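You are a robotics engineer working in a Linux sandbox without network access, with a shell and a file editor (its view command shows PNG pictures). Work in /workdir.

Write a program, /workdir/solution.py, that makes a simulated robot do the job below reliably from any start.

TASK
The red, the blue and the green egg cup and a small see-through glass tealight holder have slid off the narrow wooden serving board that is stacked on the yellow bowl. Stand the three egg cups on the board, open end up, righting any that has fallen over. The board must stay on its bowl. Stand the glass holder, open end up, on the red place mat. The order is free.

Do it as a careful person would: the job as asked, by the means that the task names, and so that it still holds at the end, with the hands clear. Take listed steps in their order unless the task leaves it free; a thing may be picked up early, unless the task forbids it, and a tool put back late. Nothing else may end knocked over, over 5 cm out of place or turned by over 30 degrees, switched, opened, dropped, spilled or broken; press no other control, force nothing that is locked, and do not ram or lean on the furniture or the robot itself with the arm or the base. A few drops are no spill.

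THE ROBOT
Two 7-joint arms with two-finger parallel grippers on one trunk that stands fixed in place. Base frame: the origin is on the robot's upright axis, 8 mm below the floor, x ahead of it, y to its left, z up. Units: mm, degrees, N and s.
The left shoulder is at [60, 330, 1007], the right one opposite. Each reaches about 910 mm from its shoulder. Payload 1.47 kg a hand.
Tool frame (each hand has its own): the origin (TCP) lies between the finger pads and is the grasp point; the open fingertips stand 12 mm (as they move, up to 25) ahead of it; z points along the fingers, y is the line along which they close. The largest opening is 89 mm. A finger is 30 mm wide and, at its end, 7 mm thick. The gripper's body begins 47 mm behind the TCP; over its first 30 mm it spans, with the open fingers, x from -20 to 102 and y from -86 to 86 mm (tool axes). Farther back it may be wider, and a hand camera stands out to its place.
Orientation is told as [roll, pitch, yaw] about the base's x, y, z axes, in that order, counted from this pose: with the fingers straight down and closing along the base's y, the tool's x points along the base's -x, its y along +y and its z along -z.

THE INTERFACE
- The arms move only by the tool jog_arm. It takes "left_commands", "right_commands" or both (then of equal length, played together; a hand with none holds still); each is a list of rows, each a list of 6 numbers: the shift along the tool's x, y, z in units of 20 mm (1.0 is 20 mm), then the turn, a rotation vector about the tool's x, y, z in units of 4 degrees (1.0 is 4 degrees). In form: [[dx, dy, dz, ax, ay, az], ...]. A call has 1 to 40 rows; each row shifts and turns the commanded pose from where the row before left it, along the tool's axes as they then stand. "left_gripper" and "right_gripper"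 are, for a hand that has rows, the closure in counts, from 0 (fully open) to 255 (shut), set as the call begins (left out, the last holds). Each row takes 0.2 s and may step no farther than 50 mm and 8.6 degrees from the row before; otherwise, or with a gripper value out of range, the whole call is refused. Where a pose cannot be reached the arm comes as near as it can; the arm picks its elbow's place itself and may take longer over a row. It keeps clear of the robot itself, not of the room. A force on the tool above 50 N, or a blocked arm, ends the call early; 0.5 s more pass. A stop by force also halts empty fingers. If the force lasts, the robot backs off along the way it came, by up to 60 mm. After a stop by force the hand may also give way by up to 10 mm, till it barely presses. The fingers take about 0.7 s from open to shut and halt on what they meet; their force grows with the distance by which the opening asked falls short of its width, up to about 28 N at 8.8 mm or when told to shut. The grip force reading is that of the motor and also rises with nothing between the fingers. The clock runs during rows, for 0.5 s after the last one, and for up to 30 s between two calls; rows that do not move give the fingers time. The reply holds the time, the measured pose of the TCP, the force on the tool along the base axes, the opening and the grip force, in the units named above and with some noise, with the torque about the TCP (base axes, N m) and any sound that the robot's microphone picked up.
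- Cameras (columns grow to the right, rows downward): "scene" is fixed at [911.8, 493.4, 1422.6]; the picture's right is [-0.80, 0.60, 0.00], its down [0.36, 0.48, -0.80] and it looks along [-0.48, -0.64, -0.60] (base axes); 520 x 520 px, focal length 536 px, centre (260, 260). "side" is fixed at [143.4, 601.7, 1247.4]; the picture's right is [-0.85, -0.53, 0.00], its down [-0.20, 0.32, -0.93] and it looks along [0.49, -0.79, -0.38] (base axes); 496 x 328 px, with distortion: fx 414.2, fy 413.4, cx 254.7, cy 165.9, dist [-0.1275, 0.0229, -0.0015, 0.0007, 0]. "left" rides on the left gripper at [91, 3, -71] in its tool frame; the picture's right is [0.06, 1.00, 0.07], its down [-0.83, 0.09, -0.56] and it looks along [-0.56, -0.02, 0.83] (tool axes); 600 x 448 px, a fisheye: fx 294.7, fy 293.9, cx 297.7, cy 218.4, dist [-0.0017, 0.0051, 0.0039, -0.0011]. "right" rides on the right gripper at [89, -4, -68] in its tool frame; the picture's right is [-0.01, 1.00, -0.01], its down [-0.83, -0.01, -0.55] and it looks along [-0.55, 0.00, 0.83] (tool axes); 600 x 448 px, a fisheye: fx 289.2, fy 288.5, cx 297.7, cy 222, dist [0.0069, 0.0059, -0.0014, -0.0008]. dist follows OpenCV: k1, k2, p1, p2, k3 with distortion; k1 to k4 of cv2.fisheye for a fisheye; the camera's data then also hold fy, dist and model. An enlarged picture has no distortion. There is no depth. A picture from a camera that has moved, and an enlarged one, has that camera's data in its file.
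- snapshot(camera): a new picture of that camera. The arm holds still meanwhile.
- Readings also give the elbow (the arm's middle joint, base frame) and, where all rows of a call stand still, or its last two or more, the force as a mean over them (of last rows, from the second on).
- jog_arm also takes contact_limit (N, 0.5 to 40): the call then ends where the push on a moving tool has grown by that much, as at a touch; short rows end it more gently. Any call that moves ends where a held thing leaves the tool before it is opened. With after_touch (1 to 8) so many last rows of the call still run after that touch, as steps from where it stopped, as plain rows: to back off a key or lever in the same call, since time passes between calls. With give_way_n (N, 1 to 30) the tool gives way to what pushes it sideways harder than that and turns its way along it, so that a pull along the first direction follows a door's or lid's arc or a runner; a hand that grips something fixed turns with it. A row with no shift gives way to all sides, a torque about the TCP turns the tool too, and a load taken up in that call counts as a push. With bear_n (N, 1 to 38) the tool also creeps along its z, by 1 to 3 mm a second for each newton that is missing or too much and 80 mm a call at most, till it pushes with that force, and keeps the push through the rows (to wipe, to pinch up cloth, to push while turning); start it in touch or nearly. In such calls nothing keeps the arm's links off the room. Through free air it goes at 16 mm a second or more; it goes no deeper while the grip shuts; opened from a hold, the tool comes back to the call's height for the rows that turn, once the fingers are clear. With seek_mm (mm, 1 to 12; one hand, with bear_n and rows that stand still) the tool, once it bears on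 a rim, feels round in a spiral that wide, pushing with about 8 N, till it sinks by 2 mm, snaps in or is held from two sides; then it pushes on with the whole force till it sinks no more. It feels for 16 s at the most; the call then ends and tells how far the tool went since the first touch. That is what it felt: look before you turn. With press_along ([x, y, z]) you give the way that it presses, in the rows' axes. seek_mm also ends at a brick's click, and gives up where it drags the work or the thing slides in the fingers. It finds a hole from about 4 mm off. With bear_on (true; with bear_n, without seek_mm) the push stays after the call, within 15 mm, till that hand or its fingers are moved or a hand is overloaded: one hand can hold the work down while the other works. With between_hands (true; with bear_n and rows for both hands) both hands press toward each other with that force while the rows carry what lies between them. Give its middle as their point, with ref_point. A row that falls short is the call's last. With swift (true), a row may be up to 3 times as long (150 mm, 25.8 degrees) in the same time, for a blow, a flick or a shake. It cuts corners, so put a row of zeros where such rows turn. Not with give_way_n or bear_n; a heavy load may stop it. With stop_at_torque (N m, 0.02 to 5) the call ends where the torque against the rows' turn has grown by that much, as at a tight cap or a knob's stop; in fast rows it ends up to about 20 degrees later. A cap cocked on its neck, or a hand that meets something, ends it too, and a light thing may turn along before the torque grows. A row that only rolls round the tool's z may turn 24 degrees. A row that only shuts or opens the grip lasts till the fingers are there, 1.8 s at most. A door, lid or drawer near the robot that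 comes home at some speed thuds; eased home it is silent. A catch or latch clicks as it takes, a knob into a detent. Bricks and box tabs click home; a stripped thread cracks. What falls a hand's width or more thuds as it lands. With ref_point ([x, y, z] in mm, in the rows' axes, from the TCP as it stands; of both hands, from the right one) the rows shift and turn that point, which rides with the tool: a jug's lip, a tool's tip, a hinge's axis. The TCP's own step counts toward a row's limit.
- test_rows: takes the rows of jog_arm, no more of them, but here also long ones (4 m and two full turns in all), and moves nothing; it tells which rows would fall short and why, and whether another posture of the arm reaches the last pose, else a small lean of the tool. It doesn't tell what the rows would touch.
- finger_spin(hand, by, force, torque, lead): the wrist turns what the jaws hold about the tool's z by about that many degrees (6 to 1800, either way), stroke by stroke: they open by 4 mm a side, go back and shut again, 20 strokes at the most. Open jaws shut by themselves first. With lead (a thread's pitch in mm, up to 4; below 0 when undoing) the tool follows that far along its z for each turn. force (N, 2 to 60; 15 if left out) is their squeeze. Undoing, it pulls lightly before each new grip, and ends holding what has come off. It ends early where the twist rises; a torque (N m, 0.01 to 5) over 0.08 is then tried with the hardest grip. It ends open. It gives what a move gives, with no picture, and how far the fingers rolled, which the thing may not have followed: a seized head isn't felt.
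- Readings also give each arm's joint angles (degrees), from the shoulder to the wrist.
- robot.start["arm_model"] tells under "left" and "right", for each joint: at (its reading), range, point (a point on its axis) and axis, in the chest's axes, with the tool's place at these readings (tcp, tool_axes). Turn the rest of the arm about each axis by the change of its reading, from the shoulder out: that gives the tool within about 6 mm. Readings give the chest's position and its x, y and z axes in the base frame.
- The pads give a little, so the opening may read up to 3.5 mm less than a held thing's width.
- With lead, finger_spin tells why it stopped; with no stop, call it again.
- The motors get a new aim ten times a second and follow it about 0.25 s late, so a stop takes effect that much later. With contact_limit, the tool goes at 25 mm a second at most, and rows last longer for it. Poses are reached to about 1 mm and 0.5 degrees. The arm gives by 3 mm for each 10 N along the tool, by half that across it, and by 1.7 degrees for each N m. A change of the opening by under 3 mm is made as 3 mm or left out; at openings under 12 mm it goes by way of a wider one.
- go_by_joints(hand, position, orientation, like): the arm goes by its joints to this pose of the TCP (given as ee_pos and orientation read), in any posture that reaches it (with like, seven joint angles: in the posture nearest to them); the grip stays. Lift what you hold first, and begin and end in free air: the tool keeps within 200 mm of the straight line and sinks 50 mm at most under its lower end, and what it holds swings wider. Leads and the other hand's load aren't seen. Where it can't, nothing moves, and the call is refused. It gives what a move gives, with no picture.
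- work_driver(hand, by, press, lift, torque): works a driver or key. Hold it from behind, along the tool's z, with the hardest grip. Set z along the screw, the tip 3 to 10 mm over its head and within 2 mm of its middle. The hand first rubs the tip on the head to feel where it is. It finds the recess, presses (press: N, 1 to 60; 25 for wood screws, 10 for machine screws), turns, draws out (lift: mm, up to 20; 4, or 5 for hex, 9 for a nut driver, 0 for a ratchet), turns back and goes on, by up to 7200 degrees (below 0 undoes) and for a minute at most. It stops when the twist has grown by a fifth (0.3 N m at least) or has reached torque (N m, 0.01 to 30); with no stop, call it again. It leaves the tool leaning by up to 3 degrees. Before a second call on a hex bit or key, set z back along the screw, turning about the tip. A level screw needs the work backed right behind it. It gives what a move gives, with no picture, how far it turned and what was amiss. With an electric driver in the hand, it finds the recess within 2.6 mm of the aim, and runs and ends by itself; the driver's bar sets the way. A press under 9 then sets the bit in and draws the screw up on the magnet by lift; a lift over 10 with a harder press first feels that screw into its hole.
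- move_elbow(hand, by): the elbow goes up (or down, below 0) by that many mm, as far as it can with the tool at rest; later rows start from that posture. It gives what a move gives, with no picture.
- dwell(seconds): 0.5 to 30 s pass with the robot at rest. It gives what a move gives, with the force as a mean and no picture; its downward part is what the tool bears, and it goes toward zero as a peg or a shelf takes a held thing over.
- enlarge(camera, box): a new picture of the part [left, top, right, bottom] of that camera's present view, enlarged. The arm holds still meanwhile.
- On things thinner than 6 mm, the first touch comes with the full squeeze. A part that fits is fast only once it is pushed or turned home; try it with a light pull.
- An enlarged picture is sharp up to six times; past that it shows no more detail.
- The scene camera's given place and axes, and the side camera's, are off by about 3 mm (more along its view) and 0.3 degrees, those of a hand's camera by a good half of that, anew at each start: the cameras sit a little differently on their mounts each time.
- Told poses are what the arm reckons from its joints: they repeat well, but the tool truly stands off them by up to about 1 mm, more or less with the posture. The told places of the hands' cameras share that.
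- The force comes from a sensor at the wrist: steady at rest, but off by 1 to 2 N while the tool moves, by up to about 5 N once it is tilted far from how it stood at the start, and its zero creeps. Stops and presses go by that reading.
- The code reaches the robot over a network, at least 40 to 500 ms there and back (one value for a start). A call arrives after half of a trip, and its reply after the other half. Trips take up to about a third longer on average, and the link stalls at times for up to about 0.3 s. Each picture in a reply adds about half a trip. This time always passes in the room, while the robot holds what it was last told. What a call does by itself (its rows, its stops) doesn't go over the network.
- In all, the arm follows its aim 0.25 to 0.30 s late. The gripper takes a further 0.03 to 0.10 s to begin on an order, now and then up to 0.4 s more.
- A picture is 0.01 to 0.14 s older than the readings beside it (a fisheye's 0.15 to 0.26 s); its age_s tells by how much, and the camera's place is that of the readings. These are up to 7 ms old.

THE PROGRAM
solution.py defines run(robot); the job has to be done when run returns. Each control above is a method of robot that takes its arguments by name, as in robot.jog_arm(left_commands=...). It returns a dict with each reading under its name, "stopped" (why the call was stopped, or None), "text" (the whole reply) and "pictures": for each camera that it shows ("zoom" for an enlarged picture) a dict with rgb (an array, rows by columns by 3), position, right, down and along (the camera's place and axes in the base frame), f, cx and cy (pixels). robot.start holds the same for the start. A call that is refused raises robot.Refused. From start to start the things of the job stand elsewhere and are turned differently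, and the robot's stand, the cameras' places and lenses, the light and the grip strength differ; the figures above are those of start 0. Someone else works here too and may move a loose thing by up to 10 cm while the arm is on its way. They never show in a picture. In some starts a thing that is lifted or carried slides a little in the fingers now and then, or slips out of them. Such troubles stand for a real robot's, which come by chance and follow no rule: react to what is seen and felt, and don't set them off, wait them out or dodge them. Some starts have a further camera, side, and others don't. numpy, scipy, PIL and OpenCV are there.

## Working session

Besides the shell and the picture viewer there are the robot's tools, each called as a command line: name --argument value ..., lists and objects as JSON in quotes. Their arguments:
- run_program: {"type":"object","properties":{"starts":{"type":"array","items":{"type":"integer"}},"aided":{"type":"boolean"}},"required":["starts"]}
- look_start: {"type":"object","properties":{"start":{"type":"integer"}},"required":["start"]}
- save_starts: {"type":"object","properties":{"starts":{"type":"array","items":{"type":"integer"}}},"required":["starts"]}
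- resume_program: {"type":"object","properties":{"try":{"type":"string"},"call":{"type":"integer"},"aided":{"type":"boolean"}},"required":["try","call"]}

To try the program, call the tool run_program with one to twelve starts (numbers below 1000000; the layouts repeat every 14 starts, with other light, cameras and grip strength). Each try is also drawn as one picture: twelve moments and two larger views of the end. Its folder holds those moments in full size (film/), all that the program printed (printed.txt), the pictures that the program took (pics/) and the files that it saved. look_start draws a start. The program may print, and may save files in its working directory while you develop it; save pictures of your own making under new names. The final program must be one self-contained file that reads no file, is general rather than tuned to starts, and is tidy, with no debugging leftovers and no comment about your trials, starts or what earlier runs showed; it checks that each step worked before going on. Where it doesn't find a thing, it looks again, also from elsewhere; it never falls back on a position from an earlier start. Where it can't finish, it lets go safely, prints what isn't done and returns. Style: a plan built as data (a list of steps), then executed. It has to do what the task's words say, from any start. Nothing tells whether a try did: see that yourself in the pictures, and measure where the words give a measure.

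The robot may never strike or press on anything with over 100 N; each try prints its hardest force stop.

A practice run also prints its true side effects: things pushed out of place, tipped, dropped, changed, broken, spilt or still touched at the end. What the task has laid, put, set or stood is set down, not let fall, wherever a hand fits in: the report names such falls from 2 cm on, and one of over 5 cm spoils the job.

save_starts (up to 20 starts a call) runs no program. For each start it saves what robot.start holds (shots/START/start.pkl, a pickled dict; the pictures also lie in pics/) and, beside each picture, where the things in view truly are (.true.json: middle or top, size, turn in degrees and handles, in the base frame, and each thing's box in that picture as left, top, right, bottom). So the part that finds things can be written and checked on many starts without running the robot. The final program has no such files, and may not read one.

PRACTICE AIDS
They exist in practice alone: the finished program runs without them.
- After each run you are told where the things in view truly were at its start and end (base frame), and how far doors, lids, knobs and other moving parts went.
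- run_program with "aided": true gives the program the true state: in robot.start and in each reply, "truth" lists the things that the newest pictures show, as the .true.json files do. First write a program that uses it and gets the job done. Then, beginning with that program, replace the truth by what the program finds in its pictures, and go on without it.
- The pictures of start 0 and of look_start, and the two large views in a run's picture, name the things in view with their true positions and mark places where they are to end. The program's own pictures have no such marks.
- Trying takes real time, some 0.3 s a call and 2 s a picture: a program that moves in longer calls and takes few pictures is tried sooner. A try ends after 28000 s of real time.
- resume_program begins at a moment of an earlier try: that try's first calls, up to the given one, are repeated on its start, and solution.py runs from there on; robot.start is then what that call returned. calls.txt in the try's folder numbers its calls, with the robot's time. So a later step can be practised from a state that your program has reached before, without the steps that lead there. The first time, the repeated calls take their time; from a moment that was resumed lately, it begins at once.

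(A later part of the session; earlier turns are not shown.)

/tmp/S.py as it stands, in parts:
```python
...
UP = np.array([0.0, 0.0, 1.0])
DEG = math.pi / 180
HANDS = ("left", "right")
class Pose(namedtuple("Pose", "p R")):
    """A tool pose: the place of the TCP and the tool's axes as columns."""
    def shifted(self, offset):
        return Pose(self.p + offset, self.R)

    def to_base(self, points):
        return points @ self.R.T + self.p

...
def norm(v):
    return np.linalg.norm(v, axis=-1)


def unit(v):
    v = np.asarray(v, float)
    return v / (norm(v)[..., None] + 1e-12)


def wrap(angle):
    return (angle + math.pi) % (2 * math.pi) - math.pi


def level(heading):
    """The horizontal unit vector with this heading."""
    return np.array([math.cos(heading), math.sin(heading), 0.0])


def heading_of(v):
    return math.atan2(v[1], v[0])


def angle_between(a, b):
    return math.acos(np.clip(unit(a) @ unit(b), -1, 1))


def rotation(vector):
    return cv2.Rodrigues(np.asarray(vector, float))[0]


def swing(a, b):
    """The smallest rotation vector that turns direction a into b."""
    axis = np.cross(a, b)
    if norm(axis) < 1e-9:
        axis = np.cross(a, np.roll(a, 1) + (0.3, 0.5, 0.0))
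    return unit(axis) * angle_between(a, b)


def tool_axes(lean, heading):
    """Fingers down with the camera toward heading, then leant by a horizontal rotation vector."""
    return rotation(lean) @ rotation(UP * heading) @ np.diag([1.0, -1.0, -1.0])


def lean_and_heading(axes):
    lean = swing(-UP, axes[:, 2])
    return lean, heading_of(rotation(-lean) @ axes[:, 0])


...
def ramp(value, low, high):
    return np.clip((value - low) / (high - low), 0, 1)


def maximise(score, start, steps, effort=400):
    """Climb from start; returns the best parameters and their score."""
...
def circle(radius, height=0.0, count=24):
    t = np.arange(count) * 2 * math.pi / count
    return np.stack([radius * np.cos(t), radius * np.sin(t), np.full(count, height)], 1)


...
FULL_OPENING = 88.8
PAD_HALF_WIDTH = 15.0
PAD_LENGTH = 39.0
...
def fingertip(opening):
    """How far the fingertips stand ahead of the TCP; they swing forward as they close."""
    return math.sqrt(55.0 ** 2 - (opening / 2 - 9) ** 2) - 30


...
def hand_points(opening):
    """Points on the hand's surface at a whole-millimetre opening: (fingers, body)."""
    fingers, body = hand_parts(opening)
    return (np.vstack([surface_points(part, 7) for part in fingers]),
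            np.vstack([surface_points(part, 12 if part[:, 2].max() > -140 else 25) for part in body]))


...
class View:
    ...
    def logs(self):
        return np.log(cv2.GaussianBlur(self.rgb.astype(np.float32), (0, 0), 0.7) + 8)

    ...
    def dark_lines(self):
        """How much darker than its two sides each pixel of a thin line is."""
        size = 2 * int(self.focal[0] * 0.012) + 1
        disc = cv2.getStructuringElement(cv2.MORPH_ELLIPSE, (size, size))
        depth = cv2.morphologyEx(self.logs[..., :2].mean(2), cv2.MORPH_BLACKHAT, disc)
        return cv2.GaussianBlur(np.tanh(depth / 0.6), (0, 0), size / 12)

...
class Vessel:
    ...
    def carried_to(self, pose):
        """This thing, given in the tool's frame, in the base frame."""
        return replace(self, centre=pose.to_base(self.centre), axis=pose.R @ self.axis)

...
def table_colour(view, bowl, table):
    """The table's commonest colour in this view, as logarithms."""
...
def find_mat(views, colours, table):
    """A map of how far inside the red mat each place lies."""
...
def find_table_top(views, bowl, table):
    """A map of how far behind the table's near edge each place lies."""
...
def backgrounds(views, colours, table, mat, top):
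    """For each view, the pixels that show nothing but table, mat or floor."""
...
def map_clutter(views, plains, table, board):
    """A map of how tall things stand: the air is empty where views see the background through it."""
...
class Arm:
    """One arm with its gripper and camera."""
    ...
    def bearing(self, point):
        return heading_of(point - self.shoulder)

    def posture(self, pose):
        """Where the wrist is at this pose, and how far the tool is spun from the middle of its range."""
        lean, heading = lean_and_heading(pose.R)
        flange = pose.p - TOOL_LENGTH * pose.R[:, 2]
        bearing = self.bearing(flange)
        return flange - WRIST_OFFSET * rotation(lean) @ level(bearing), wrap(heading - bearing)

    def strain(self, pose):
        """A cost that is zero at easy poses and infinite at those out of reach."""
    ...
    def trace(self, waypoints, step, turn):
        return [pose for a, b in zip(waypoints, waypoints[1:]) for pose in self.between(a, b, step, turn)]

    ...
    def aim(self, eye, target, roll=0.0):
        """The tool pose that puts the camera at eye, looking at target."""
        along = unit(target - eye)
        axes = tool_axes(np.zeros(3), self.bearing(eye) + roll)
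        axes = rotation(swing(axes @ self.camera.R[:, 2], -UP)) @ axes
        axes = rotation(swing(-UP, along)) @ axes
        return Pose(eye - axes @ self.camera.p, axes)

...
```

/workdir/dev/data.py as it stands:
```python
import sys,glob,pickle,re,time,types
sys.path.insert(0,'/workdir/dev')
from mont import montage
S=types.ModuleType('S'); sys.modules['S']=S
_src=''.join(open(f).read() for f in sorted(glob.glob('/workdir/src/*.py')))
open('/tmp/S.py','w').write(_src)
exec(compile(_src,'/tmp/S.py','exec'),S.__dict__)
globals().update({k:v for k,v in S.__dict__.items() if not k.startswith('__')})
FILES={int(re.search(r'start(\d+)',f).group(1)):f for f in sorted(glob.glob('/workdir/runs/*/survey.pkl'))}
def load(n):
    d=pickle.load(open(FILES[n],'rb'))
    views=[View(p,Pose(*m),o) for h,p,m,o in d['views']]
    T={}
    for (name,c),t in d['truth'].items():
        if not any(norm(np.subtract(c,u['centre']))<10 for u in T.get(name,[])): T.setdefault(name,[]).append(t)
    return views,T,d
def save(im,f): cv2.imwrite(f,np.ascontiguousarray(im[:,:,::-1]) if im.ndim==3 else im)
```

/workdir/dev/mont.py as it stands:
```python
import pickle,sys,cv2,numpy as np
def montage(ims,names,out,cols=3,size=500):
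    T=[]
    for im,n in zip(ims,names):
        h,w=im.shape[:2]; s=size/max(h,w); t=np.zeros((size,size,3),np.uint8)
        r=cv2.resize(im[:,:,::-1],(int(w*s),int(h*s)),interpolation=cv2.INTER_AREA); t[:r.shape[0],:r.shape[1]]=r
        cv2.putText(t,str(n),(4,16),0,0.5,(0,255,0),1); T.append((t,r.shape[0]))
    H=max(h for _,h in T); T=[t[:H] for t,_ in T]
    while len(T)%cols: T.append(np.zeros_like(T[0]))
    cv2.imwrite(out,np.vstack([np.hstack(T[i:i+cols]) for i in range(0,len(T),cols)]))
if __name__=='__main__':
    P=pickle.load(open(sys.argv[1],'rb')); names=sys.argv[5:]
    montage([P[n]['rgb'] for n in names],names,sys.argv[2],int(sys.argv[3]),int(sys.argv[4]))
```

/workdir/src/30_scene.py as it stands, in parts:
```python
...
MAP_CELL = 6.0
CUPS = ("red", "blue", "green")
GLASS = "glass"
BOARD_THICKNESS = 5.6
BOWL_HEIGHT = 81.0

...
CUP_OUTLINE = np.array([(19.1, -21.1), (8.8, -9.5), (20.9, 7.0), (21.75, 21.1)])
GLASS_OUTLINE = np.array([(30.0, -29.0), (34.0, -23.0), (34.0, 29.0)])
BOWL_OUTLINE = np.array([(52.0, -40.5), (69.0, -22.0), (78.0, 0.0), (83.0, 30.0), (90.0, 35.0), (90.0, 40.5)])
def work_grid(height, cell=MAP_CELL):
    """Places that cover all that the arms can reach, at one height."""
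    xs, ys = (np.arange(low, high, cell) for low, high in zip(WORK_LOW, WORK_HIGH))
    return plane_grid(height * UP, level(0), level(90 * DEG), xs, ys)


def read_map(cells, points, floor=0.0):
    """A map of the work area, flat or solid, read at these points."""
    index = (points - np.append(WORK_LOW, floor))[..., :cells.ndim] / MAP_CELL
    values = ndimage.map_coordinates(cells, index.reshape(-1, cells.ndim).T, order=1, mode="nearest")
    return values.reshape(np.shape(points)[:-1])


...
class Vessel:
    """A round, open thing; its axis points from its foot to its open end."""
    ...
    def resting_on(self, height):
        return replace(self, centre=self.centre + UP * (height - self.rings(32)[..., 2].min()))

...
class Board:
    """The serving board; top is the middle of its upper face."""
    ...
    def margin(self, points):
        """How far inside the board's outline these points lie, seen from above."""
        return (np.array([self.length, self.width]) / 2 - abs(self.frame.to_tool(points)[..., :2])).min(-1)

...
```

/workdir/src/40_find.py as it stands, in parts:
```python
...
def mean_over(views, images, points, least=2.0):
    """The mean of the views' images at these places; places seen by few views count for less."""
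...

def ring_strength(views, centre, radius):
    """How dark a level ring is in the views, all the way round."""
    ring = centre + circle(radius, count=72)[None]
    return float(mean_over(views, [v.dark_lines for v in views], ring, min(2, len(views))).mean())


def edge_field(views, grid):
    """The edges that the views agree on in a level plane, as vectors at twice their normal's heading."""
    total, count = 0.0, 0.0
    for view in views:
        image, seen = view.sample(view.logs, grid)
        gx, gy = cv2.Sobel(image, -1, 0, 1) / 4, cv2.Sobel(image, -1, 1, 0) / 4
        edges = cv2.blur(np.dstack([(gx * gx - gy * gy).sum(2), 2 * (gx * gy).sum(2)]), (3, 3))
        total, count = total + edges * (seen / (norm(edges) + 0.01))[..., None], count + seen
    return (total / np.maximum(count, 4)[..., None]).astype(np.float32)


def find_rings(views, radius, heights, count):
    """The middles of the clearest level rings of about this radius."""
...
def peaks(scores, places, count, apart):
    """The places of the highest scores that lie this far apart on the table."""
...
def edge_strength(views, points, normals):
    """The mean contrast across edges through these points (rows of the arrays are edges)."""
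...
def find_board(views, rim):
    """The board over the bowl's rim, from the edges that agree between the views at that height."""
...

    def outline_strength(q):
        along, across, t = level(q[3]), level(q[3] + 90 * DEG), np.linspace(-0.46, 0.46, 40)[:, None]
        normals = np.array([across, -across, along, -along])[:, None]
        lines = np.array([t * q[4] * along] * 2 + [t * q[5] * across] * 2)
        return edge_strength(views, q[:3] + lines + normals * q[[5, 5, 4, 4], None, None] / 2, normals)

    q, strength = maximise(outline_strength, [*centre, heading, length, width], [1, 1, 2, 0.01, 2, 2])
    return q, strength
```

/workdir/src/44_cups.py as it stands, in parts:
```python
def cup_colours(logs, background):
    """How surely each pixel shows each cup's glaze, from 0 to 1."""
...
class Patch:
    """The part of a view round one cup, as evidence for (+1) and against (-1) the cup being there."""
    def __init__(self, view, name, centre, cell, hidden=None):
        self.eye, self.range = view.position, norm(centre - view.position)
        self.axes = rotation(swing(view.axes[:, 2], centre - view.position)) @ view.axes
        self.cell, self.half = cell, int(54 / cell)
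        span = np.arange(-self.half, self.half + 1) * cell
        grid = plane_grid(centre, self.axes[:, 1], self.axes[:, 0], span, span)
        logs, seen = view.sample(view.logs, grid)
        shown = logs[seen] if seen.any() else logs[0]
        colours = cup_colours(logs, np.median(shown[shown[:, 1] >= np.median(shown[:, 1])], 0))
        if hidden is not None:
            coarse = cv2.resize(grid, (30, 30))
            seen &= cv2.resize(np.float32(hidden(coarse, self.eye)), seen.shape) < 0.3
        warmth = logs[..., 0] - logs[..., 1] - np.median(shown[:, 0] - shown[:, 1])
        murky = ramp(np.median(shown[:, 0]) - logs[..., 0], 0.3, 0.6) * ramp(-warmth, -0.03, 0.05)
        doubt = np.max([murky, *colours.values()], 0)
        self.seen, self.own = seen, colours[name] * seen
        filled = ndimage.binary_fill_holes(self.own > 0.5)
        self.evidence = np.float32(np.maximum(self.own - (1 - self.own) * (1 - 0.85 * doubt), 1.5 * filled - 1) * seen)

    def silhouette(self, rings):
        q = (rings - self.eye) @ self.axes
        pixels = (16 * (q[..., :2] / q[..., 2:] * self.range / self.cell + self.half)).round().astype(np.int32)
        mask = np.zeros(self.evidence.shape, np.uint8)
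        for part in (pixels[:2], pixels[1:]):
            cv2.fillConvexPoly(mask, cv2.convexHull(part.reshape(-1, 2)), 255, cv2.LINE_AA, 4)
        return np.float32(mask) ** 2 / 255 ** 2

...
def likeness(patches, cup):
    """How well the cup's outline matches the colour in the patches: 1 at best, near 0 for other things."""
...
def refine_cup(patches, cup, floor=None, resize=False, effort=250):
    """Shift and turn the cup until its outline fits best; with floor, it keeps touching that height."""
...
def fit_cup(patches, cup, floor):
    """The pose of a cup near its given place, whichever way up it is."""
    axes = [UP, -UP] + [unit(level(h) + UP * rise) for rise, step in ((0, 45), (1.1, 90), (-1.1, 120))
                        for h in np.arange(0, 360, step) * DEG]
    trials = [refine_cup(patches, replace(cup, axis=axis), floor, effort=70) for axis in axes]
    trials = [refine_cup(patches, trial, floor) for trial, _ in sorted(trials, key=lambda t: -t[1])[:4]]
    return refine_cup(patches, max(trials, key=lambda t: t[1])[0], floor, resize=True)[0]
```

View /workdir/view/a.png

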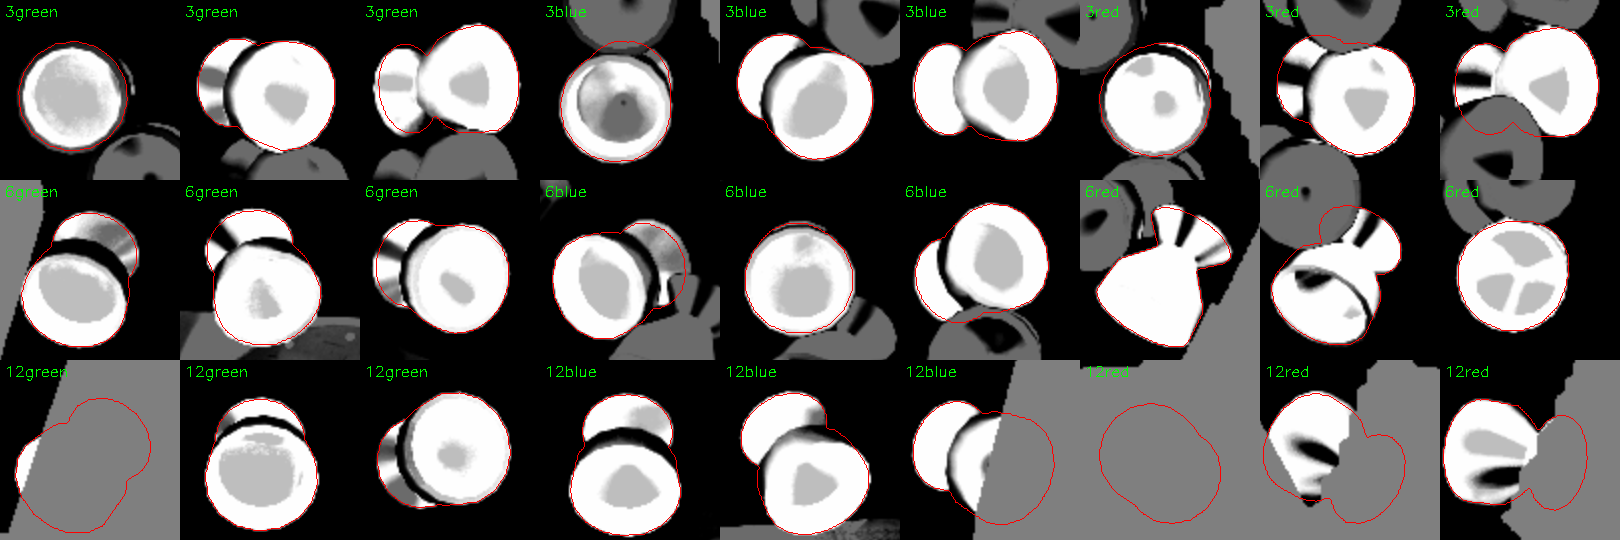

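```bash
cd /workdir && cat >> src/30_scene.py <<'E'
@dataclass
class Scene:
    """What is known of the table. The maps hold how far inside the mat and the table top a place
    lies, and how tall the other things stand there."""
    table: float
    board: Board
    bowl: Vessel
    mat: np.ndarray
    top: np.ndarray
    clutter: np.ndarray
    things: dict = field(default_factory=dict)

    @cached_property
    def clutter_distance(self):
        solid = np.arange(0, 330, MAP_CELL) < self.clutter[..., None]
        solid[0, 0, 0] = True
        return np.float32(ndimage.distance_transform_edt(~solid) * MAP_CELL - MAP_CELL / 2)

    def distance(self, points, ignore=None):
        """The distance from each point to the nearest thing on the table."""
        solids = [self.board, self.bowl] + [t for t in self.things.values() if t.name != ignore]
        return np.min([read_map(self.clutter_distance, points, self.table)]
                      + [solid.distance(points) for solid in solids], 0)

    def hidden(self, points, eye):
        """Whether the board or the bowl stands between these points and the eye."""
        rays = points[..., None, :] + unit(eye - points)[..., None, :] * np.arange(20, 200, 5)[:, None]
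        return (np.minimum(self.board.distance(rays), self.bowl.distance(rays)) < 3).any(-1)

    def over_board(self, thing):
        return thing.centre[2] > self.board.top[2] and self.board.margin(thing.centre) > 0

    def floor_under(self, thing):
        """The height of the flat face that the thing rests on, or None if it is caught in the bowl."""
        if self.over_board(thing):
            return self.board.top[2]
        if norm((thing.centre - self.bowl.centre)[:2]) < self.bowl.radius - 12:
            return None
        return self.table + (MAT_THICKNESS if read_map(self.mat, thing.centre) > 0 else 0.0)

    def in_place(self, name):
        thing = self.things.get(name)
        if thing is None or thing.tilt > 12 * DEG:
            return False
        if name == GLASS:
            return read_map(self.mat, thing.centre) > thing.radius + 15
        return self.over_board(thing) and self.board.margin(thing.centre) > thing.radius


E
sed -i 's/^BOWL_HEIGHT = 81.0/BOWL_HEIGHT = 81.0\nMAT_THICKNESS = 1.5/' src/30_scene.py
python3 - <<'E'
s=open('/workdir/src/40_find.py').read()
s=s.replace('''    return q, strength
''','''    return Board(q[:3] + 1.5 * UP, *q[3:]) if strength > 0.3 else None


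def fit_bowl(views, rim):
    """The bowl, from the outer edge of its rim."""
    normals = circle(1.0, count=120)[None]
    q, _ = maximise(lambda q: edge_strength(views, np.append(q[:2], rim[2]) + q[2] * normals, normals),
                    [*rim[:2], 88.0], [3, 3, 2])
    return np.append(q[:2], rim[2])
''')
a=s.index('def ring_strength'); b=s.index('def edge_field')
s=s[:a]+s[b:]
open('/workdir/src/40_find.py','w').write(s)
s=open('/workdir/src/44_cups.py').read()
s=s.replace('''        filled = ndimage.binary_fill_holes(self.own > 0.5)
''','''        disc = cv2.getStructuringElement(cv2.MORPH_ELLIPSE, (int(6 / cell) | 1,) * 2)
        filled = ndimage.binary_fill_holes(cv2.morphologyEx(self.own, cv2.MORPH_CLOSE, disc) > 0.5)
''')
s=s.replace('''        return np.float32(mask) ** 2 / 255 ** 2''','''        return cv2.erode(mask, None).astype(np.float32) / 255''')
s=s.replace('''    trials = [refine_cup(patches, replace(cup, axis=axis), floor, effort=70) for axis in axes]
    trials = [refine_cup(patches, trial, floor) for trial, _ in sorted(trials, key=lambda t: -t[1])[:4]]
    return refine_cup(patches, max(trials, key=lambda t: t[1])[0], floor, resize=True)[0]
''','''    trials = [refine_cup(patches, replace(cup, axis=axis), floor, effort=70) for axis in axes]
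    shortlist = trials[:2] + sorted(trials[2:], key=lambda t: -t[1])[:3]
    trials = [refine_cup(patches, trial, floor) for trial, _ in shortlist]
    return refine_cup(patches, max(trials, key=lambda t: t[1])[0], floor, resize=True)[0]


def lying_axis(thing, heading):
    """The axis of a thing that lies on its side, on its rim and its widest part near the foot."""
    rise, run = thing.outline[-1] - thing.outline[thing.outline[:2, 0].argmax()]
    return unit(level(heading) + UP * rise / run)


def settled(thing, floor):
    """The thing in the resting pose that it is nearly in."""
    if floor is None:
        return thing
    for axis in (UP, -UP, lying_axis(thing, heading_of(thing.axis))):
        if angle_between(axis, thing.axis) < 11 * DEG:
            return replace(thing, axis=axis).resting_on(floor)
    return thing.resting_on(floor)


def find_cup(views, colours, scene, name):
    """The cup of this colour on the table, on the board or in the bowl, or None."""
    cell = 4.0
    glaze = [np.float32(cup_colours(v.logs, c)[name]) for v, c in zip(views, colours)]
    grids = np.array([work_grid(scene.table + height, cell) for height in (22, 50, 80, 108)])
    scores = []
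    for grid in grids:
        tint = mean_over(views, glaze, grid, 3) ** 2
        blob = cv2.GaussianBlur(tint, (0, 0), 11 / cell) - 1.6 * cv2.GaussianBlur(tint, (0, 0), 30 / cell)
        possible = (read_map(scene.top, grid) > 0) & (read_map(scene.clutter, grid) < 110)
        if scores:
            possible = (scene.board.margin(grid) > 0) | (scene.bowl.distance(grid) < 0)
        scores.append(blob * possible)
    best, found = 0.3, None
    for centre, _ in peaks(np.array(scores), grids, 4, 45):
        cup = Vessel(name, centre, UP, CUP_OUTLINE)
        for _ in range(2):
            floor = scene.floor_under(cup)
            cup = cup if floor is None else cup.resting_on(floor)
            patches = [Patch(view, name, cup.centre, 1.3, scene.hidden if floor else None) for view in views]
            patches = sorted(patches, key=lambda p: p.range / (p.openness + 0.01))[:4]
            cup, moved = fit_cup(patches, cup, floor), cup.centre
            if norm(cup.centre - moved) < 10:
                break
        if likeness(patches, cup) > best:
            best, found = likeness(patches, cup), settled(cup, floor)
        if best > 0.7:
            break
    return found


def rim_darkness(views, glass):
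    """How dark the top of the glass's wall is in the views, all the way round."""
    ring = circle(glass.radius - 3.3, glass.half_height - 1, 72) @ rotation(swing(UP, glass.axis)).T
    return float(mean_over(views, [v.dark_lines for v in views], glass.centre + ring[None], min(2, len(views))).mean())


def fit_glass(views, glass, reach=6.0):
    """The standing glass near its given place, and the darkness of its rim."""
    def moved(shift):
        return replace(glass, centre=glass.centre + np.append(shift, 0.0))

    shifts = list(itertools.product(np.arange(-reach, reach + 1, 2.0), repeat=2))
    start = max(shifts, key=lambda shift: rim_darkness(views, moved(shift)))
    shift, darkness = maximise(lambda shift: rim_darkness(views, moved(shift)), start, [1, 1])
    return moved(shift), darkness


def find_glass(views, colours, scene):
    """The standing glass: a dark ring through which the table or the mat shows. None if there is none."""
    best, found = 0.035, None
    light = [np.float32(v.logs[..., 1] > c[1] - 0.6) for v, c in zip(views, colours)]
    for rim, roundness in find_rings(views, 31, [scene.table + 57], 6):
        glass, darkness = fit_glass(views, Vessel(GLASS, rim, UP, GLASS_OUTLINE).resting_on(scene.table))
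        clear = mean_over(views, light, rim + circle(16.0)[None]).mean()
        score = roundness * darkness * (1.0 if read_map(scene.mat, rim) > 0 else ramp(clear, 0.1, 0.5))
        if score > best and read_map(scene.top, rim) > 0 and scene.bowl.distance(glass.centre) > 20:
            best, found = score, glass
    return found


def read_scene(views, table=None):
    """The scene in these views, or None if they show no bowl with a board. table is its felt height."""
    rings = find_rings(views, 86, np.arange(760, 930, 10) if table is None else [table + BOWL_HEIGHT], 1)
    board = find_board(views, rings[0][0]) if rings and rings[0][1] > 0.25 else None
    if board is None:
        return None
    if table is None:
        table = board.top[2] - BOARD_THICKNESS - BOWL_HEIGHT
    board = replace(board, top=np.append(board.top[:2], table + BOWL_HEIGHT + BOARD_THICKNESS))
    rim = fit_bowl(views, np.append(rings[0][0][:2], table + BOWL_HEIGHT - 2))
    colours = [table_colour(view, rim, table) for view in views]
    mat, top = find_mat(views, colours, table), find_table_top(views, rim, table)
    clutter = map_clutter(views, backgrounds(views, colours, table, mat, top), table, board)
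    scene = Scene(table, board, Vessel("bowl", rim, UP, BOWL_OUTLINE).resting_on(table), mat, top, clutter)
    found = [find_glass(views, colours, scene)] + [find_cup(views, colours, scene, name) for name in CUPS]
    scene.things = {thing.name: thing for thing in found if thing}
    grid = work_grid(table)
    known = scene.board.margin(grid) > -25
    for thing in (scene.bowl, *scene.things.values()):
        known |= norm((grid - thing.centre)[..., :2]) < thing.radius + 26
    clutter = ndimage.grey_opening(np.where(known, 0, clutter), 2)
    # Thin handles and rails on tall things hardly show, so those get room to spare.
    scene.clutter = np.maximum(clutter, ndimage.grey_dilation(np.where(clutter > 85, 1.3 * clutter, 0), 5))
    return scene
''')
s=s.replace('''        disc = cv2.getS''','''        self.openness = seen[norm(grid - centre) < 28].mean()
        disc = cv2.getS''',1)
open('/workdir/src/44_cups.py','w').write(s)
E
cat > dev/eval_scene.py <<'E'
import sys; sys.path.insert(0,'dev')
from data import *
np.set_printoptions(precision=0,suppress=True,linewidth=200,floatmode='fixed')
out={}
for n in (list(map(int,sys.argv[1:])) or sorted(FILES)):
    views,T,d=load(n); t0=time.time(); tz=T['tealight holder'][0]['foot_top_z'][0]
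    sc=read_scene(views[2:],tz); out[n]=sc
    s='bowl %s '%(sc.bowl.centre-T['enamel bowl'][0]['centre'])[:2] if 'enamel bowl' in T else ''
    for nm in (GLASS,)+CUPS:
        th=sc.things.get(nm)
        if th is None: s+='| %s MISSING '%nm; continue
        t=min(T['tealight holder' if nm==GLASS else 'egg cup'],key=lambda t:norm(th.centre-t['centre']))
        s+='| %s %.1f %.0f/%d D%+.1f '%(nm[:2],norm(th.centre-t['centre']),th.tilt/DEG,t['tilt'],2*th.radius-t['size'][0])
    print(n,s,'%.0fs'%(time.time()-t0),flush=True)
if len(sys.argv)==1: pickle.dump(out,open('/tmp/scenes.pkl','wb'))
E
python3 dev/eval_scene.py
```

```text
0 bowl [0. 1.] | gl 1.7 0/0 D+0.0 | re 2.9 86/88 D-0.9 | bl 1.4 0/0 D-1.5 | gr 2.8 0/0 D-1.2  18s
2 bowl [ 5. -2.] | gl 3.2 0/0 D+0.0 | re 4.6 180/180 D-1.1 | bl 1.1 12/0 D-4.7 | gr 2.4 0/0 D-2.5  17s
3 bowl [ 1. -1.] | gl 1.0 0/0 D+0.0 | re 4.9 0/0 D-3.5 | bl 3.7 0/0 D-3.5 | gr 4.5 0/0 D-2.9  13s
4 bowl [2. 2.] | gl 0.6 0/0 D+0.0 | re 2.0 86/88 D-1.5 | bl 2.9 0/0 D-4.5 | gr 3.5 15/0 D-4.5  19s
5 bowl [-2.  3.] | gl 4.3 0/0 D+0.0 | re 3.8 0/0 D-2.8 | bl 4.4 0/0 D-2.9 | gr 2.9 0/0 D-3.5  15s
6 bowl [-0.  1.] | gl 2.2 0/0 D+0.0 | re 2.5 38/37 D-1.4 | bl 2.6 0/0 D-2.5 | gr 2.6 0/0 D-2.5  19s
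7 bowl [ 1. -3.] | gl 0.4 0/0 D+0.0 | re 1.2 0/0 D-2.5 | bl 1.5 0/0 D-2.5 | gr 0.4 0/0 D-1.8  9s
9 bowl [1. 1.] | gl 1.4 0/0 D+0.0 | re 2.3 0/0 D-4.5 | bl 2.3 0/0 D-4.1 | gr 2.5 0/0 D-2.6  11s
10 bowl [1. 1.] | gl 0.3 0/0 D+0.0 | re 4.9 86/88 D-2.5 | bl 6.4 0/0 D-2.5 | gr 4.7 0/0 D-2.3  10s
11 bowl [1. 2.] | gl 1.8 0/0 D+0.0 | re 2.2 86/86 D-2.5 | bl 2.5 0/0 D-2.5 | gr 2.6 0/0 D-2.1  17s
12 bowl [-1.  0.] | gl 0.7 0/0 D+0.0 | re 2.7 180/180 D-3.5 | bl 1.7 0/0 D-3.4 | gr 1.1 0/0 D-1.8  24s
13 bowl [ 1. -1.] | gl 1.6 0/0 D+0.0 | re 2.5 0/0 D-2.4 | bl 2.5 0/0 D-2.5 | gr 1.8 0/0 D-2.5  12s
15 bowl [0. 3.] | gl 1.4 0/0 D+0.0 | re 3.6 86/88 D-1.1 | bl 3.5 0/0 D-2.5 | gr 2.8 0/0 D-1.5  17s
```

```bash
cd /workdir && printf '\n\n' >> src/44_cups.py
cat > src/60_plan.py <<'E'
# ---------------------------------------------------------------- choosing grips and paths

# A grasp or a set-down: the tool's pose, the opening that clears the thing, the offsets that lead the
# empty and the laden hand away from that pose, the thing in the tool frame, and its width in the grip.
Grip = namedtuple("Grip", "pose opening empty_way laden_way held width")

STAND_OFF = 70.0
LEAST_GAP = 2.0
FLOOR_GAP = 3.0
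TILTS = np.array([0, 10, -10, 20, -20, 30, -28, -35, 40, 52, 60, 65, 69]) * DEG
GRIP_SPOTS = np.array(list(itertools.product(np.arange(-24, 25, 2.0), np.arange(-6, 41, 2.0))))
BOARD_SLOTS = {-55: 0.0, 0: 0.6, 55: 1.2, -28: 5.0, 28: 5.0, -68: 6.0, 68: 6.0}
DETOURS = {0: 6.0, 86.5: 11.0, -86.5: 11.0, 180: 18.0}


def tilted(heading, tilt, roll=0.0):
    """Tool axes with the camera toward heading and the fingers tilted toward it."""
    return rotation(roll * level(heading)) @ tool_axes(-tilt * level(heading + 90 * DEG), heading)


def hand_depth(axes, opening):
    """How far the hand reaches below its TCP."""
    return -min((points @ axes[2]).min() for points in hand_points(round(opening)))


def crowding(gap):
    return 8 * math.exp((LEAST_GAP - gap) / 4) if gap >= LEAST_GAP else math.inf


def cheapest(options, evaluate):
    """Yield (cost, result) in rising order, evaluating no more of the (base cost, option) pairs than needed."""
    ready = []
    for base, option in sorted((o for o in options if o[0] < math.inf), key=lambda o: o[0]) + [(math.inf, None)]:
        ready.sort(key=lambda entry: -entry[0])
        while ready and ready[-1][0] <= base + 0.2:
            yield ready.pop()
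        if option is not None:
            extra, result = evaluate(*option)
            if extra < math.inf:
                ready.append((base + extra, result))


def holds(thing, axes, floor):
    """Good ways to have the thing between the pads with the tool so turned: (cost, held, width)."""
    axis = thing.axis @ axes
    endwise = abs(axis[1]) > 0.7
    aligned = unit(axis * ((0, 1, 0) if endwise else (1, 0, 1)))
    tip = fingertip(2 * thing.radius)

    def depth_in_pad(offsets):
        x, z = np.moveaxis(GRIP_SPOTS[:, None] + offsets, 2, 0)
        return np.minimum(PAD_HALF_WIDTH - abs(x), np.minimum(tip - z, z - tip + PAD_LENGTH))

    if endwise:
        purchase = np.minimum(depth_in_pad(circle(thing.radius - 3)[:, :2]).max(1), depth_in_pad(0.0)[:, 0] + 12)
        widths = np.full(len(GRIP_SPOTS), 2 * thing.half_height)
    else:
        heights = np.linspace(-thing.half_height, thing.half_height, 22)
        radii = np.interp(heights, thing.outline[:, 1], thing.outline[:, 0])
        depths = depth_in_pad(heights[:, None] * aligned[::2])
        widest = np.where(depths > -3, radii, 0).max(1)
        purchase = np.where(radii > widest[:, None] - 0.9, depths, -1).max(1)
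        on_foot = widest < thing.radius - 1
        purchase[on_foot] = np.where(widest[on_foot] == radii[0], np.minimum(depths[on_foot, 0], 7), -1)
        widths = 2 * widest
    rise = -GRIP_SPOTS @ axes[2, ::2]
    spare = thing.centre[2] + rise - hand_depth(axes, 2 * thing.radius) - floor
    back = GRIP_SPOTS[:, 1] + ((thing.rings() - thing.centre) @ axes[:, 2]).min()
    cost = (0.35 * np.maximum(0, 10 - purchase) + 0.03 * norm(GRIP_SPOTS - (0, 8)) + 0.25 * np.maximum(0, 7 - spare)
            + 1.5 * (angle_between(axis, aligned) / (15 * DEG)) ** 2)
    cost[(purchase < 3) | (spare < FLOOR_GAP) | (back < max(-38, tip - 30 - thing.radius))] = math.inf
    shallow = cost - 0.25 * GRIP_SPOTS[:, 1]
    return [(cost[i], replace(thing, centre=np.insert(GRIP_SPOTS[i], 1, 0), axis=aligned), widths[i])
            for i in {cost.argmin(), shallow.argmin(), (shallow + 0.6 * rise).argmin()} if cost[i] < math.inf]


def resting_tilts(held):
    """The tool tilts at which the held thing can be set down, each with the thing's own tilt in degrees."""
    if abs(held.axis[1]) > 0.7:
        return [(0.0, 86.5), (20 * DEG, 86.5)]
    upright = math.atan2(held.axis[0], -held.axis[2])
    options = [(wrap(upright + lean * DEG), lean) for lean in DETOURS]
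    return [(tilt, lean) for tilt, lean in options if -42 * DEG < tilt < 73 * DEG]


class Planner:
    """Chooses what one arm does in a scene, by how much room each choice leaves."""

    def __init__(self, scene, arm, name=None):
        self.scene, self.arm, self.name = scene, arm, name

    def hand_gap(self, pose, opening, ignore=None):
        wrist = self.arm.posture(pose)[0]
        arm = wrist + np.array([[0], [90]]) * unit(self.arm.shoulder + 150 * UP - wrist)
        gaps = self.scene.distance(np.vstack([arm, pose.to_base(np.vstack(hand_points(round(opening))))]), ignore)
        return min(gaps[:2].min() - 70, gaps[2:].min())

    def load_gap(self, pose, held):
        return self.scene.distance(held.carried_to(pose).rings().reshape(-1, 3), held.name).min()

    def route(self, start, end, opening, held=None):
        """Waypoints of the lowest path to end that keeps its distance, or None."""
        def gaps(pose):
            low = pose.p[2] - hand_depth(pose.R, opening)
            if held is None:
                return np.array([self.hand_gap(pose, opening), low - self.scene.table])
            low = min(low, held.carried_to(pose).rings()[..., 2].min())
            return np.array([min(self.hand_gap(pose, opening, held.name), self.load_gap(pose, held)),
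                             low - self.scene.table])

        needed = np.min([gaps(start) - 3, gaps(end) - 3, (26, 18)], 0)
        for height in self.scene.table + np.array([0, 110, 150, 190, 240, 300, 370]):
            raised = [pose.shifted(UP * (height - pose.p[2])) for pose in (start, end) if pose.p[2] < height]
            if all((gaps(pose) >= needed).all() for pose in self.arm.trace([start, *raised, end], 20, 10 * DEG)):
                return raised + [end]
        return None

    def room_for(self, pose, held, width, laden_ways):
        """The cost of opening the fingers at this pose and of coming and going, and the Grip that does it."""
        cost, opening = min((crowding(self.hand_gap(pose, opening, self.name)) + extra, opening)
                            for opening, extra in ((min(width + 19, FULL_OPENING), 0.0), (width + 11, 1.0)))
        if cost == math.inf:
            return cost, None

        def best_way(ways, gap_at):
            def evaluate(way):
                stops = self.arm.trace([pose] + [pose.shifted(offset) for offset in way], 12, 1)
                return crowding(min(gap_at(stop) for stop in stops)), way
            return next(cheapest([(0.3 * i, (way,)) for i, way in enumerate(ways)], evaluate), (math.inf, None))

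        back, closing = -pose.R[:, 2], pose.R[:, 1]
        ways = [[STAND_OFF * unit(d - closing * (d @ closing))] for d in (back, UP, back * (1, 1, 0.3))]
        empty_cost, empty = best_way(ways, lambda stop: self.hand_gap(stop, opening, self.name))
        if empty is None:
            return math.inf, None
        allowance = max(0.0, 9 - self.load_gap(pose, held))
        laden_cost, laden = best_way(laden_ways + ways, lambda stop: min(self.hand_gap(stop, width, self.name),
                                                                         self.load_gap(stop, held) + allowance))
        return max(cost, empty_cost) + laden_cost / 2, Grip(pose, opening, empty, laden, held, width)

    @cached_property
    def free_spots(self):
        """Roomy places on the bare table, in easy reach, for setting a thing down to grip it anew."""
        scene = self.scene
        grid = work_grid(scene.table + 25, 15.0)
        room = np.minimum(scene.distance(grid, self.name), scene.distance(grid + 55 * UP, self.name))
        inside = read_map(scene.top, grid)
        score = (np.minimum(room, 160) / 25 + np.minimum(inside, 130) / 20
                 - abs(norm((grid - self.arm.shoulder)[..., :2]) - 520) / 50 - norm(grid - scene.board.top) / 200)
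        return [p - 25 * UP for p, _ in peaks((score + 20) * (room > 60) * (inside > 60), grid, 2, 80)]

    @cached_property
    def goals(self):
        """Where the thing is to stand, each place with a cost. Cups stand over the bowl, where the board can't tip."""
        scene, board = self.scene, self.scene.board
        if self.name == GLASS:
            grid = work_grid(scene.table + MAT_THICKNESS)
            score = np.minimum(scene.mat, 150) - 0.5 * np.maximum(norm((grid - self.arm.shoulder)[..., :2]), 600)
            middle = grid[scene.mat > 0.9 * scene.mat.max()].mean(0)
            score = (score + 500 - 0.1 * norm(grid - middle)) * (scene.mat > 70)
            return [(place, 1.0 * i) for i, (place, _) in enumerate(peaks(score, grid, 3, 60))]
        along = level(board.heading) * np.sign(level(board.heading) @ (0, self.arm.side, 0))
        middle = board.top + along * ((scene.bowl.centre - board.top) @ along)
        return [(middle + along * offset, cost) for offset, cost in BOARD_SLOTS.items()]

    def set_downs(self, held, width, near=None):
        """Ways to set the held thing down, best first: at its goal if it can stand there, else on the table."""
        options = []
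        for tilt, lean in resting_tilts(held):
            places = [(spot, DETOURS[lean] + 0.5 * i) for i, spot in enumerate(self.free_spots)]
            places += self.goals if lean == 0 else []
            rest = held.carried_to(Pose(np.zeros(3), tilted(0.0, tilt)))
            height = -rest.rings(32)[..., 2].min()
            if height < hand_depth(tilted(0.0, tilt), width) + 1:
                continue
            for heading in self.scene.board.heading + np.arange(0, 360, 15) * DEG:
                axes = tilted(heading, tilt)
                for place, cost in places:
                    pose = Pose(place - (axes @ held.centre) * (1, 1, 0) + height * UP, axes)
                    cost += self.arm.strain(pose) + 1.5 * (axes @ held.axis @ level(self.arm.bearing(place))) ** 2
                    cost += 0.5 * (tilt / (45 * DEG)) ** 2
                    if near is not None and cost < math.inf:
                        cost += 0.15 * abs(self.arm.posture(pose)[1] - self.arm.posture(near)[1])
                    options.append((cost, (pose,)))

        def evaluate(pose):
            others = [t for t in self.scene.things.values() if t.name != self.name]
            rings = held.carried_to(pose).rings().reshape(-1, 3)
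            if any(other.distance(rings).min() < 5 for other in others):
                return math.inf, None
            return self.room_for(pose, held, width, [[30 * UP]])

        return cheapest(options, evaluate)

    def grasps(self, thing):
        """Ways to take the thing up, best first, counting in what can then be done with it."""
        floor = self.scene.floor_under(thing) or thing.rings()[..., 2].min()
        if abs(thing.axis[2]) > 0.99:
            turns = [(heading, 0.0) for heading in np.arange(0, 360, 10) * DEG]
        else:
            sides = (0, 90, 180, 270) if abs(thing.axis[2]) < 0.2 else (0, 180)
            turns = [(heading_of(thing.axis) + (side + skew) * DEG, roll * DEG)
                     for side in sides for skew in (0, -14, 14) for roll in (0, -12, 12, -24, 24)]
        options = []
        for (heading, roll), tilt in itertools.product(turns, TILTS):
            axes = tilted(heading, tilt, roll)
            if self.arm.strain(Pose(thing.centre - 20 * axes[:, 2], axes)) == math.inf:
                continue
            for cost, held, width in holds(thing, axes, floor):
                pose = Pose(thing.centre - axes @ held.centre, axes)
                later = min((DETOURS[lean] if lean else 0.0 for _, lean in resting_tilts(held)), default=math.inf)
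                cost += self.arm.strain(pose) + 0.7 * (tilt / (45 * DEG)) ** 2 + (roll / (24 * DEG)) ** 2
                options.append((cost + later, (pose, held, width, later)))
        around = circle(1.0, count=16)
        room = self.scene.distance(thing.centre + 30 * around + thing.half_height * UP, self.name)
        aside = around[room.argmax()]
        laden_ways = [[35 * UP], [6 * UP + 12 * aside, 10 * UP + 45 * aside, 35 * UP + 55 * aside]]
        outlooks = {}

        def evaluate(pose, held, width, later):
            cost, grip = self.room_for(pose, held, width, laden_ways)
            if cost == math.inf:
                return cost, None
            key = (*(held.centre / 6).round(), *(held.axis * 12).round())
            if key not in outlooks:
                outlooks[key] = next(self.set_downs(held, width), (math.inf, None))[0]
            return cost + outlooks[key] - later, grip

        return cheapest(options, evaluate)

    def viewpoints(self, thing, earlier):
        """Poses that show the thing from another side than the earlier views did, best first."""
        here, options = self.arm.pose, []
        for rise, heading in itertools.product(np.array([25, 40, 55, 70]) * DEG, np.arange(0, 360, 30) * DEG):
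            toward = level(heading) * math.cos(rise) + UP * math.sin(rise)
            apart = min((angle_between(toward, view.position - thing.centre) for view in earlier), default=math.pi)
            cost = 6 * max(0.0, 55 * DEG - apart) + 2 * abs(rise - (70 if thing.name == GLASS else 50) * DEG)
            for roll in np.arange(-135, 180, 45) * DEG:
                pose = self.arm.aim(thing.centre + 290 * toward, thing.centre, roll)
                effort = (norm(pose.p - here.p) / 400 + norm(pose.R - here.R).sum() / 4
                          + 0.8 * angle_between(pose.R[:, 2], -UP) ** 2)
                if pose.R[2, 2] < -0.35:
                    options.append((cost + effort + self.arm.strain(pose), (pose,)))

        def evaluate(pose):
            hidden = self.scene.hidden(thing.rings(8).reshape(-1, 3), pose.to_base(self.arm.camera.p)).mean()
            low = pose.p[2] - hand_depth(pose.R, FULL_OPENING) - self.scene.table
            return 8 * hidden + crowding(min(self.hand_gap(pose, FULL_OPENING), low - 40) - 30), pose

        return cheapest(options, evaluate)


E
cat > dev/eval_plan.py <<'E'
import sys; sys.path.insert(0,'dev')
from data import *
np.set_printoptions(precision=0,suppress=True,linewidth=200,floatmode='fixed')
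scenes=pickle.load(open('/tmp/scenes.pkl','rb'))
def desc(pl,g):
    lean,h=lean_and_heading(g.pose.R); R=g.pose.R
    return 'h%.0f t%.0f r%.0f spin%.0f gap%.1f op%.0f'%(h/DEG,math.atan2(R[2,0],-R[2,2])/DEG,math.asin(R[2,1])/DEG,pl.arm.posture(g.pose)[1]/DEG,pl.hand_gap(g.pose,g.opening,pl.name),g.opening-g.width)
for n in (list(map(int,sys.argv[1:])) or sorted(scenes)):
    sc=scenes[n]; robot=types.SimpleNamespace(start=pickle.load(open(f'shots/{n}/start.pkl','rb')))
    arms={h:Arm(robot,h) for h in HANDS}
    for nm in CUPS: sc.things[nm]=replace(sc.things[nm],outline=CUP_OUTLINE).resting_on(sc.table)
    for nm in (GLASS,'green','blue','red') if n!=6 else (GLASS,'red','green','blue'):
        for k in range(4):
            if sc.in_place(nm): break
            t=time.time(); pl=Planner(sc,arms['right' if nm==GLASS else 'left'],nm)
            c,g=next(pl.grasps(sc.things[nm]),(None,None))
            if g is None: print(n,nm,'NO GRASP'); break
            c2,p=next(pl.set_downs(g.held,g.width,g.pose))
            r=pl.route(g.pose.shifted(g.laden_way[-1]),p.pose.shifted(p.laden_way[-1]),g.width,g.held)
            t0=sc.things[nm].tilt; sc.things[nm]=th=g.held.carried_to(p.pose)
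            if c>4 or t0>0.1 or not r: print(n,nm,'%.0f>%.0f'%(t0/DEG,th.tilt/DEG),'c%.1f'%c,desc(pl,g),g.held.centre[::2],'END' if abs(g.held.axis[1])>.7 else 'w%.0f'%g.width,'=> c%.1f'%c2,desc(pl,p),th.centre,r and round(r[0].p[2]-sc.table),'%.0fs'%(time.time()-t),flush=True)
E
python3 dev/eval_plan.py
```

```text
0 red 86>90 c18.4 h-130 t10 r-12 spin-113 gap6.1 op19 [16. 18.] END => c11.3 h-4 t0 r0 spin2 gap91.3 op19 [645. 270. 780.] 110 3s
0 red 90>0 c3.4 h86 t-35 r0 spin76 gap79.7 op19 [-12.  26.] w44 => c2.4 h-64 t55 r0 spin-50 gap21.8 op19 [634.  11. 866.] 150 4s
2 glass NO GRASP
2 blue 12>0 c1.7 h80 t0 r0 spin52 gap26.0 op19 [ 0. 34.] w44 => c1.0 h-72 t12 r0 spin-47 gap23.0 op19 [637.  15. 848.] 150 27s
2 red 180>87 c14.3 h50 t-28 r-0 spin49 gap37.0 op19 [ 2. 24.] w38 => c12.9 h48 t66 r0 spin78 gap33.5 op19 [570. 315. 760.] 110 3s
2 red 87>0 c3.3 h48 t-20 r-0 spin42 gap28.3 op19 [-16.  22.] w44 => c2.8 h-57 t67 r0 spin-50 gap17.1 op19 [635.  70. 848.] 150 4s
4 green 15>0 c1.9 h47 t10 r12 spin84 gap19.9 op19 [-4. 32.] w44 => c0.3 h16 t24 r-0 spin58 gap25.1 op19 [599. -25. 864.] 190 14s
4 red 86>0 c3.8 h-139 t-35 r-0 spin-126 gap27.9 op19 [-12.  26.] w44 => c2.2 h-89 t51 r0 spin-85 gap22.2 op19 [626.  81. 864.] 150 4s
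6 red 38>0 c6.0 h-24 t52 r-12 spin-40 gap9.5 op19 [ 0. 34.] w44 => c0.1 h-68 t13 r0 spin-43 gap25.2 op19 [647.  17. 849.] 150 3s
10 red 86>0 c4.9 h101 t-35 r-0 spin103 gap21.0 op19 [-12.  26.] w44 => c2.4 h-76 t51 r0 spin-65 gap22.3 op19 [687.  20. 867.] None 8s
11 red 86>90 c15.5 h-60 t69 r0 spin-60 gap12.1 op19 [ 4. 26.] END => c11.2 h-0 t0 r0 spin4 gap45.5 op19 [630. 285. 781.] 78 3s
11 red 90>0 c5.4 h-104 t-28 r-0 spin-86 gap17.2 op19 [-14.  24.] w44 => c2.4 h-75 t62 r0 spin-72 gap21.9 op19 [678.  71. 867.] 150 5s
12 glass 0>0 c0.2 h20 t10 r-0 spin-18 gap25.1 op19 [0. 8.] w68 => c0.0 h-25 t10 r0 spin-13 gap52.8 op19 [ 624. -462.  788.] None 1s
12 red 180>87 c20.0 h-100 t69 r0 spin-98 gap6.0 op19 [ 0. 14.] w43 => c11.3 h-85 t-25 r-0 spin-78 gap91.5 op19 [570. 375. 777.] None 2s
12 red 87>0 c3.2 h95 t-35 r0 spin72 gap114.2 op19 [-12.  26.] w44 => c2.4 h-85 t51 r0 spin-74 gap22.2 op19 [609.  23. 865.] 150 5s
15 red 86>0 c3.4 h119 t-35 r-0 spin109 gap31.8 op19 [-12.  26.] w44 => c2.4 h-58 t51 r0 spin-54 gap22.2 op19 [602. 125. 861.] 150 6s
```

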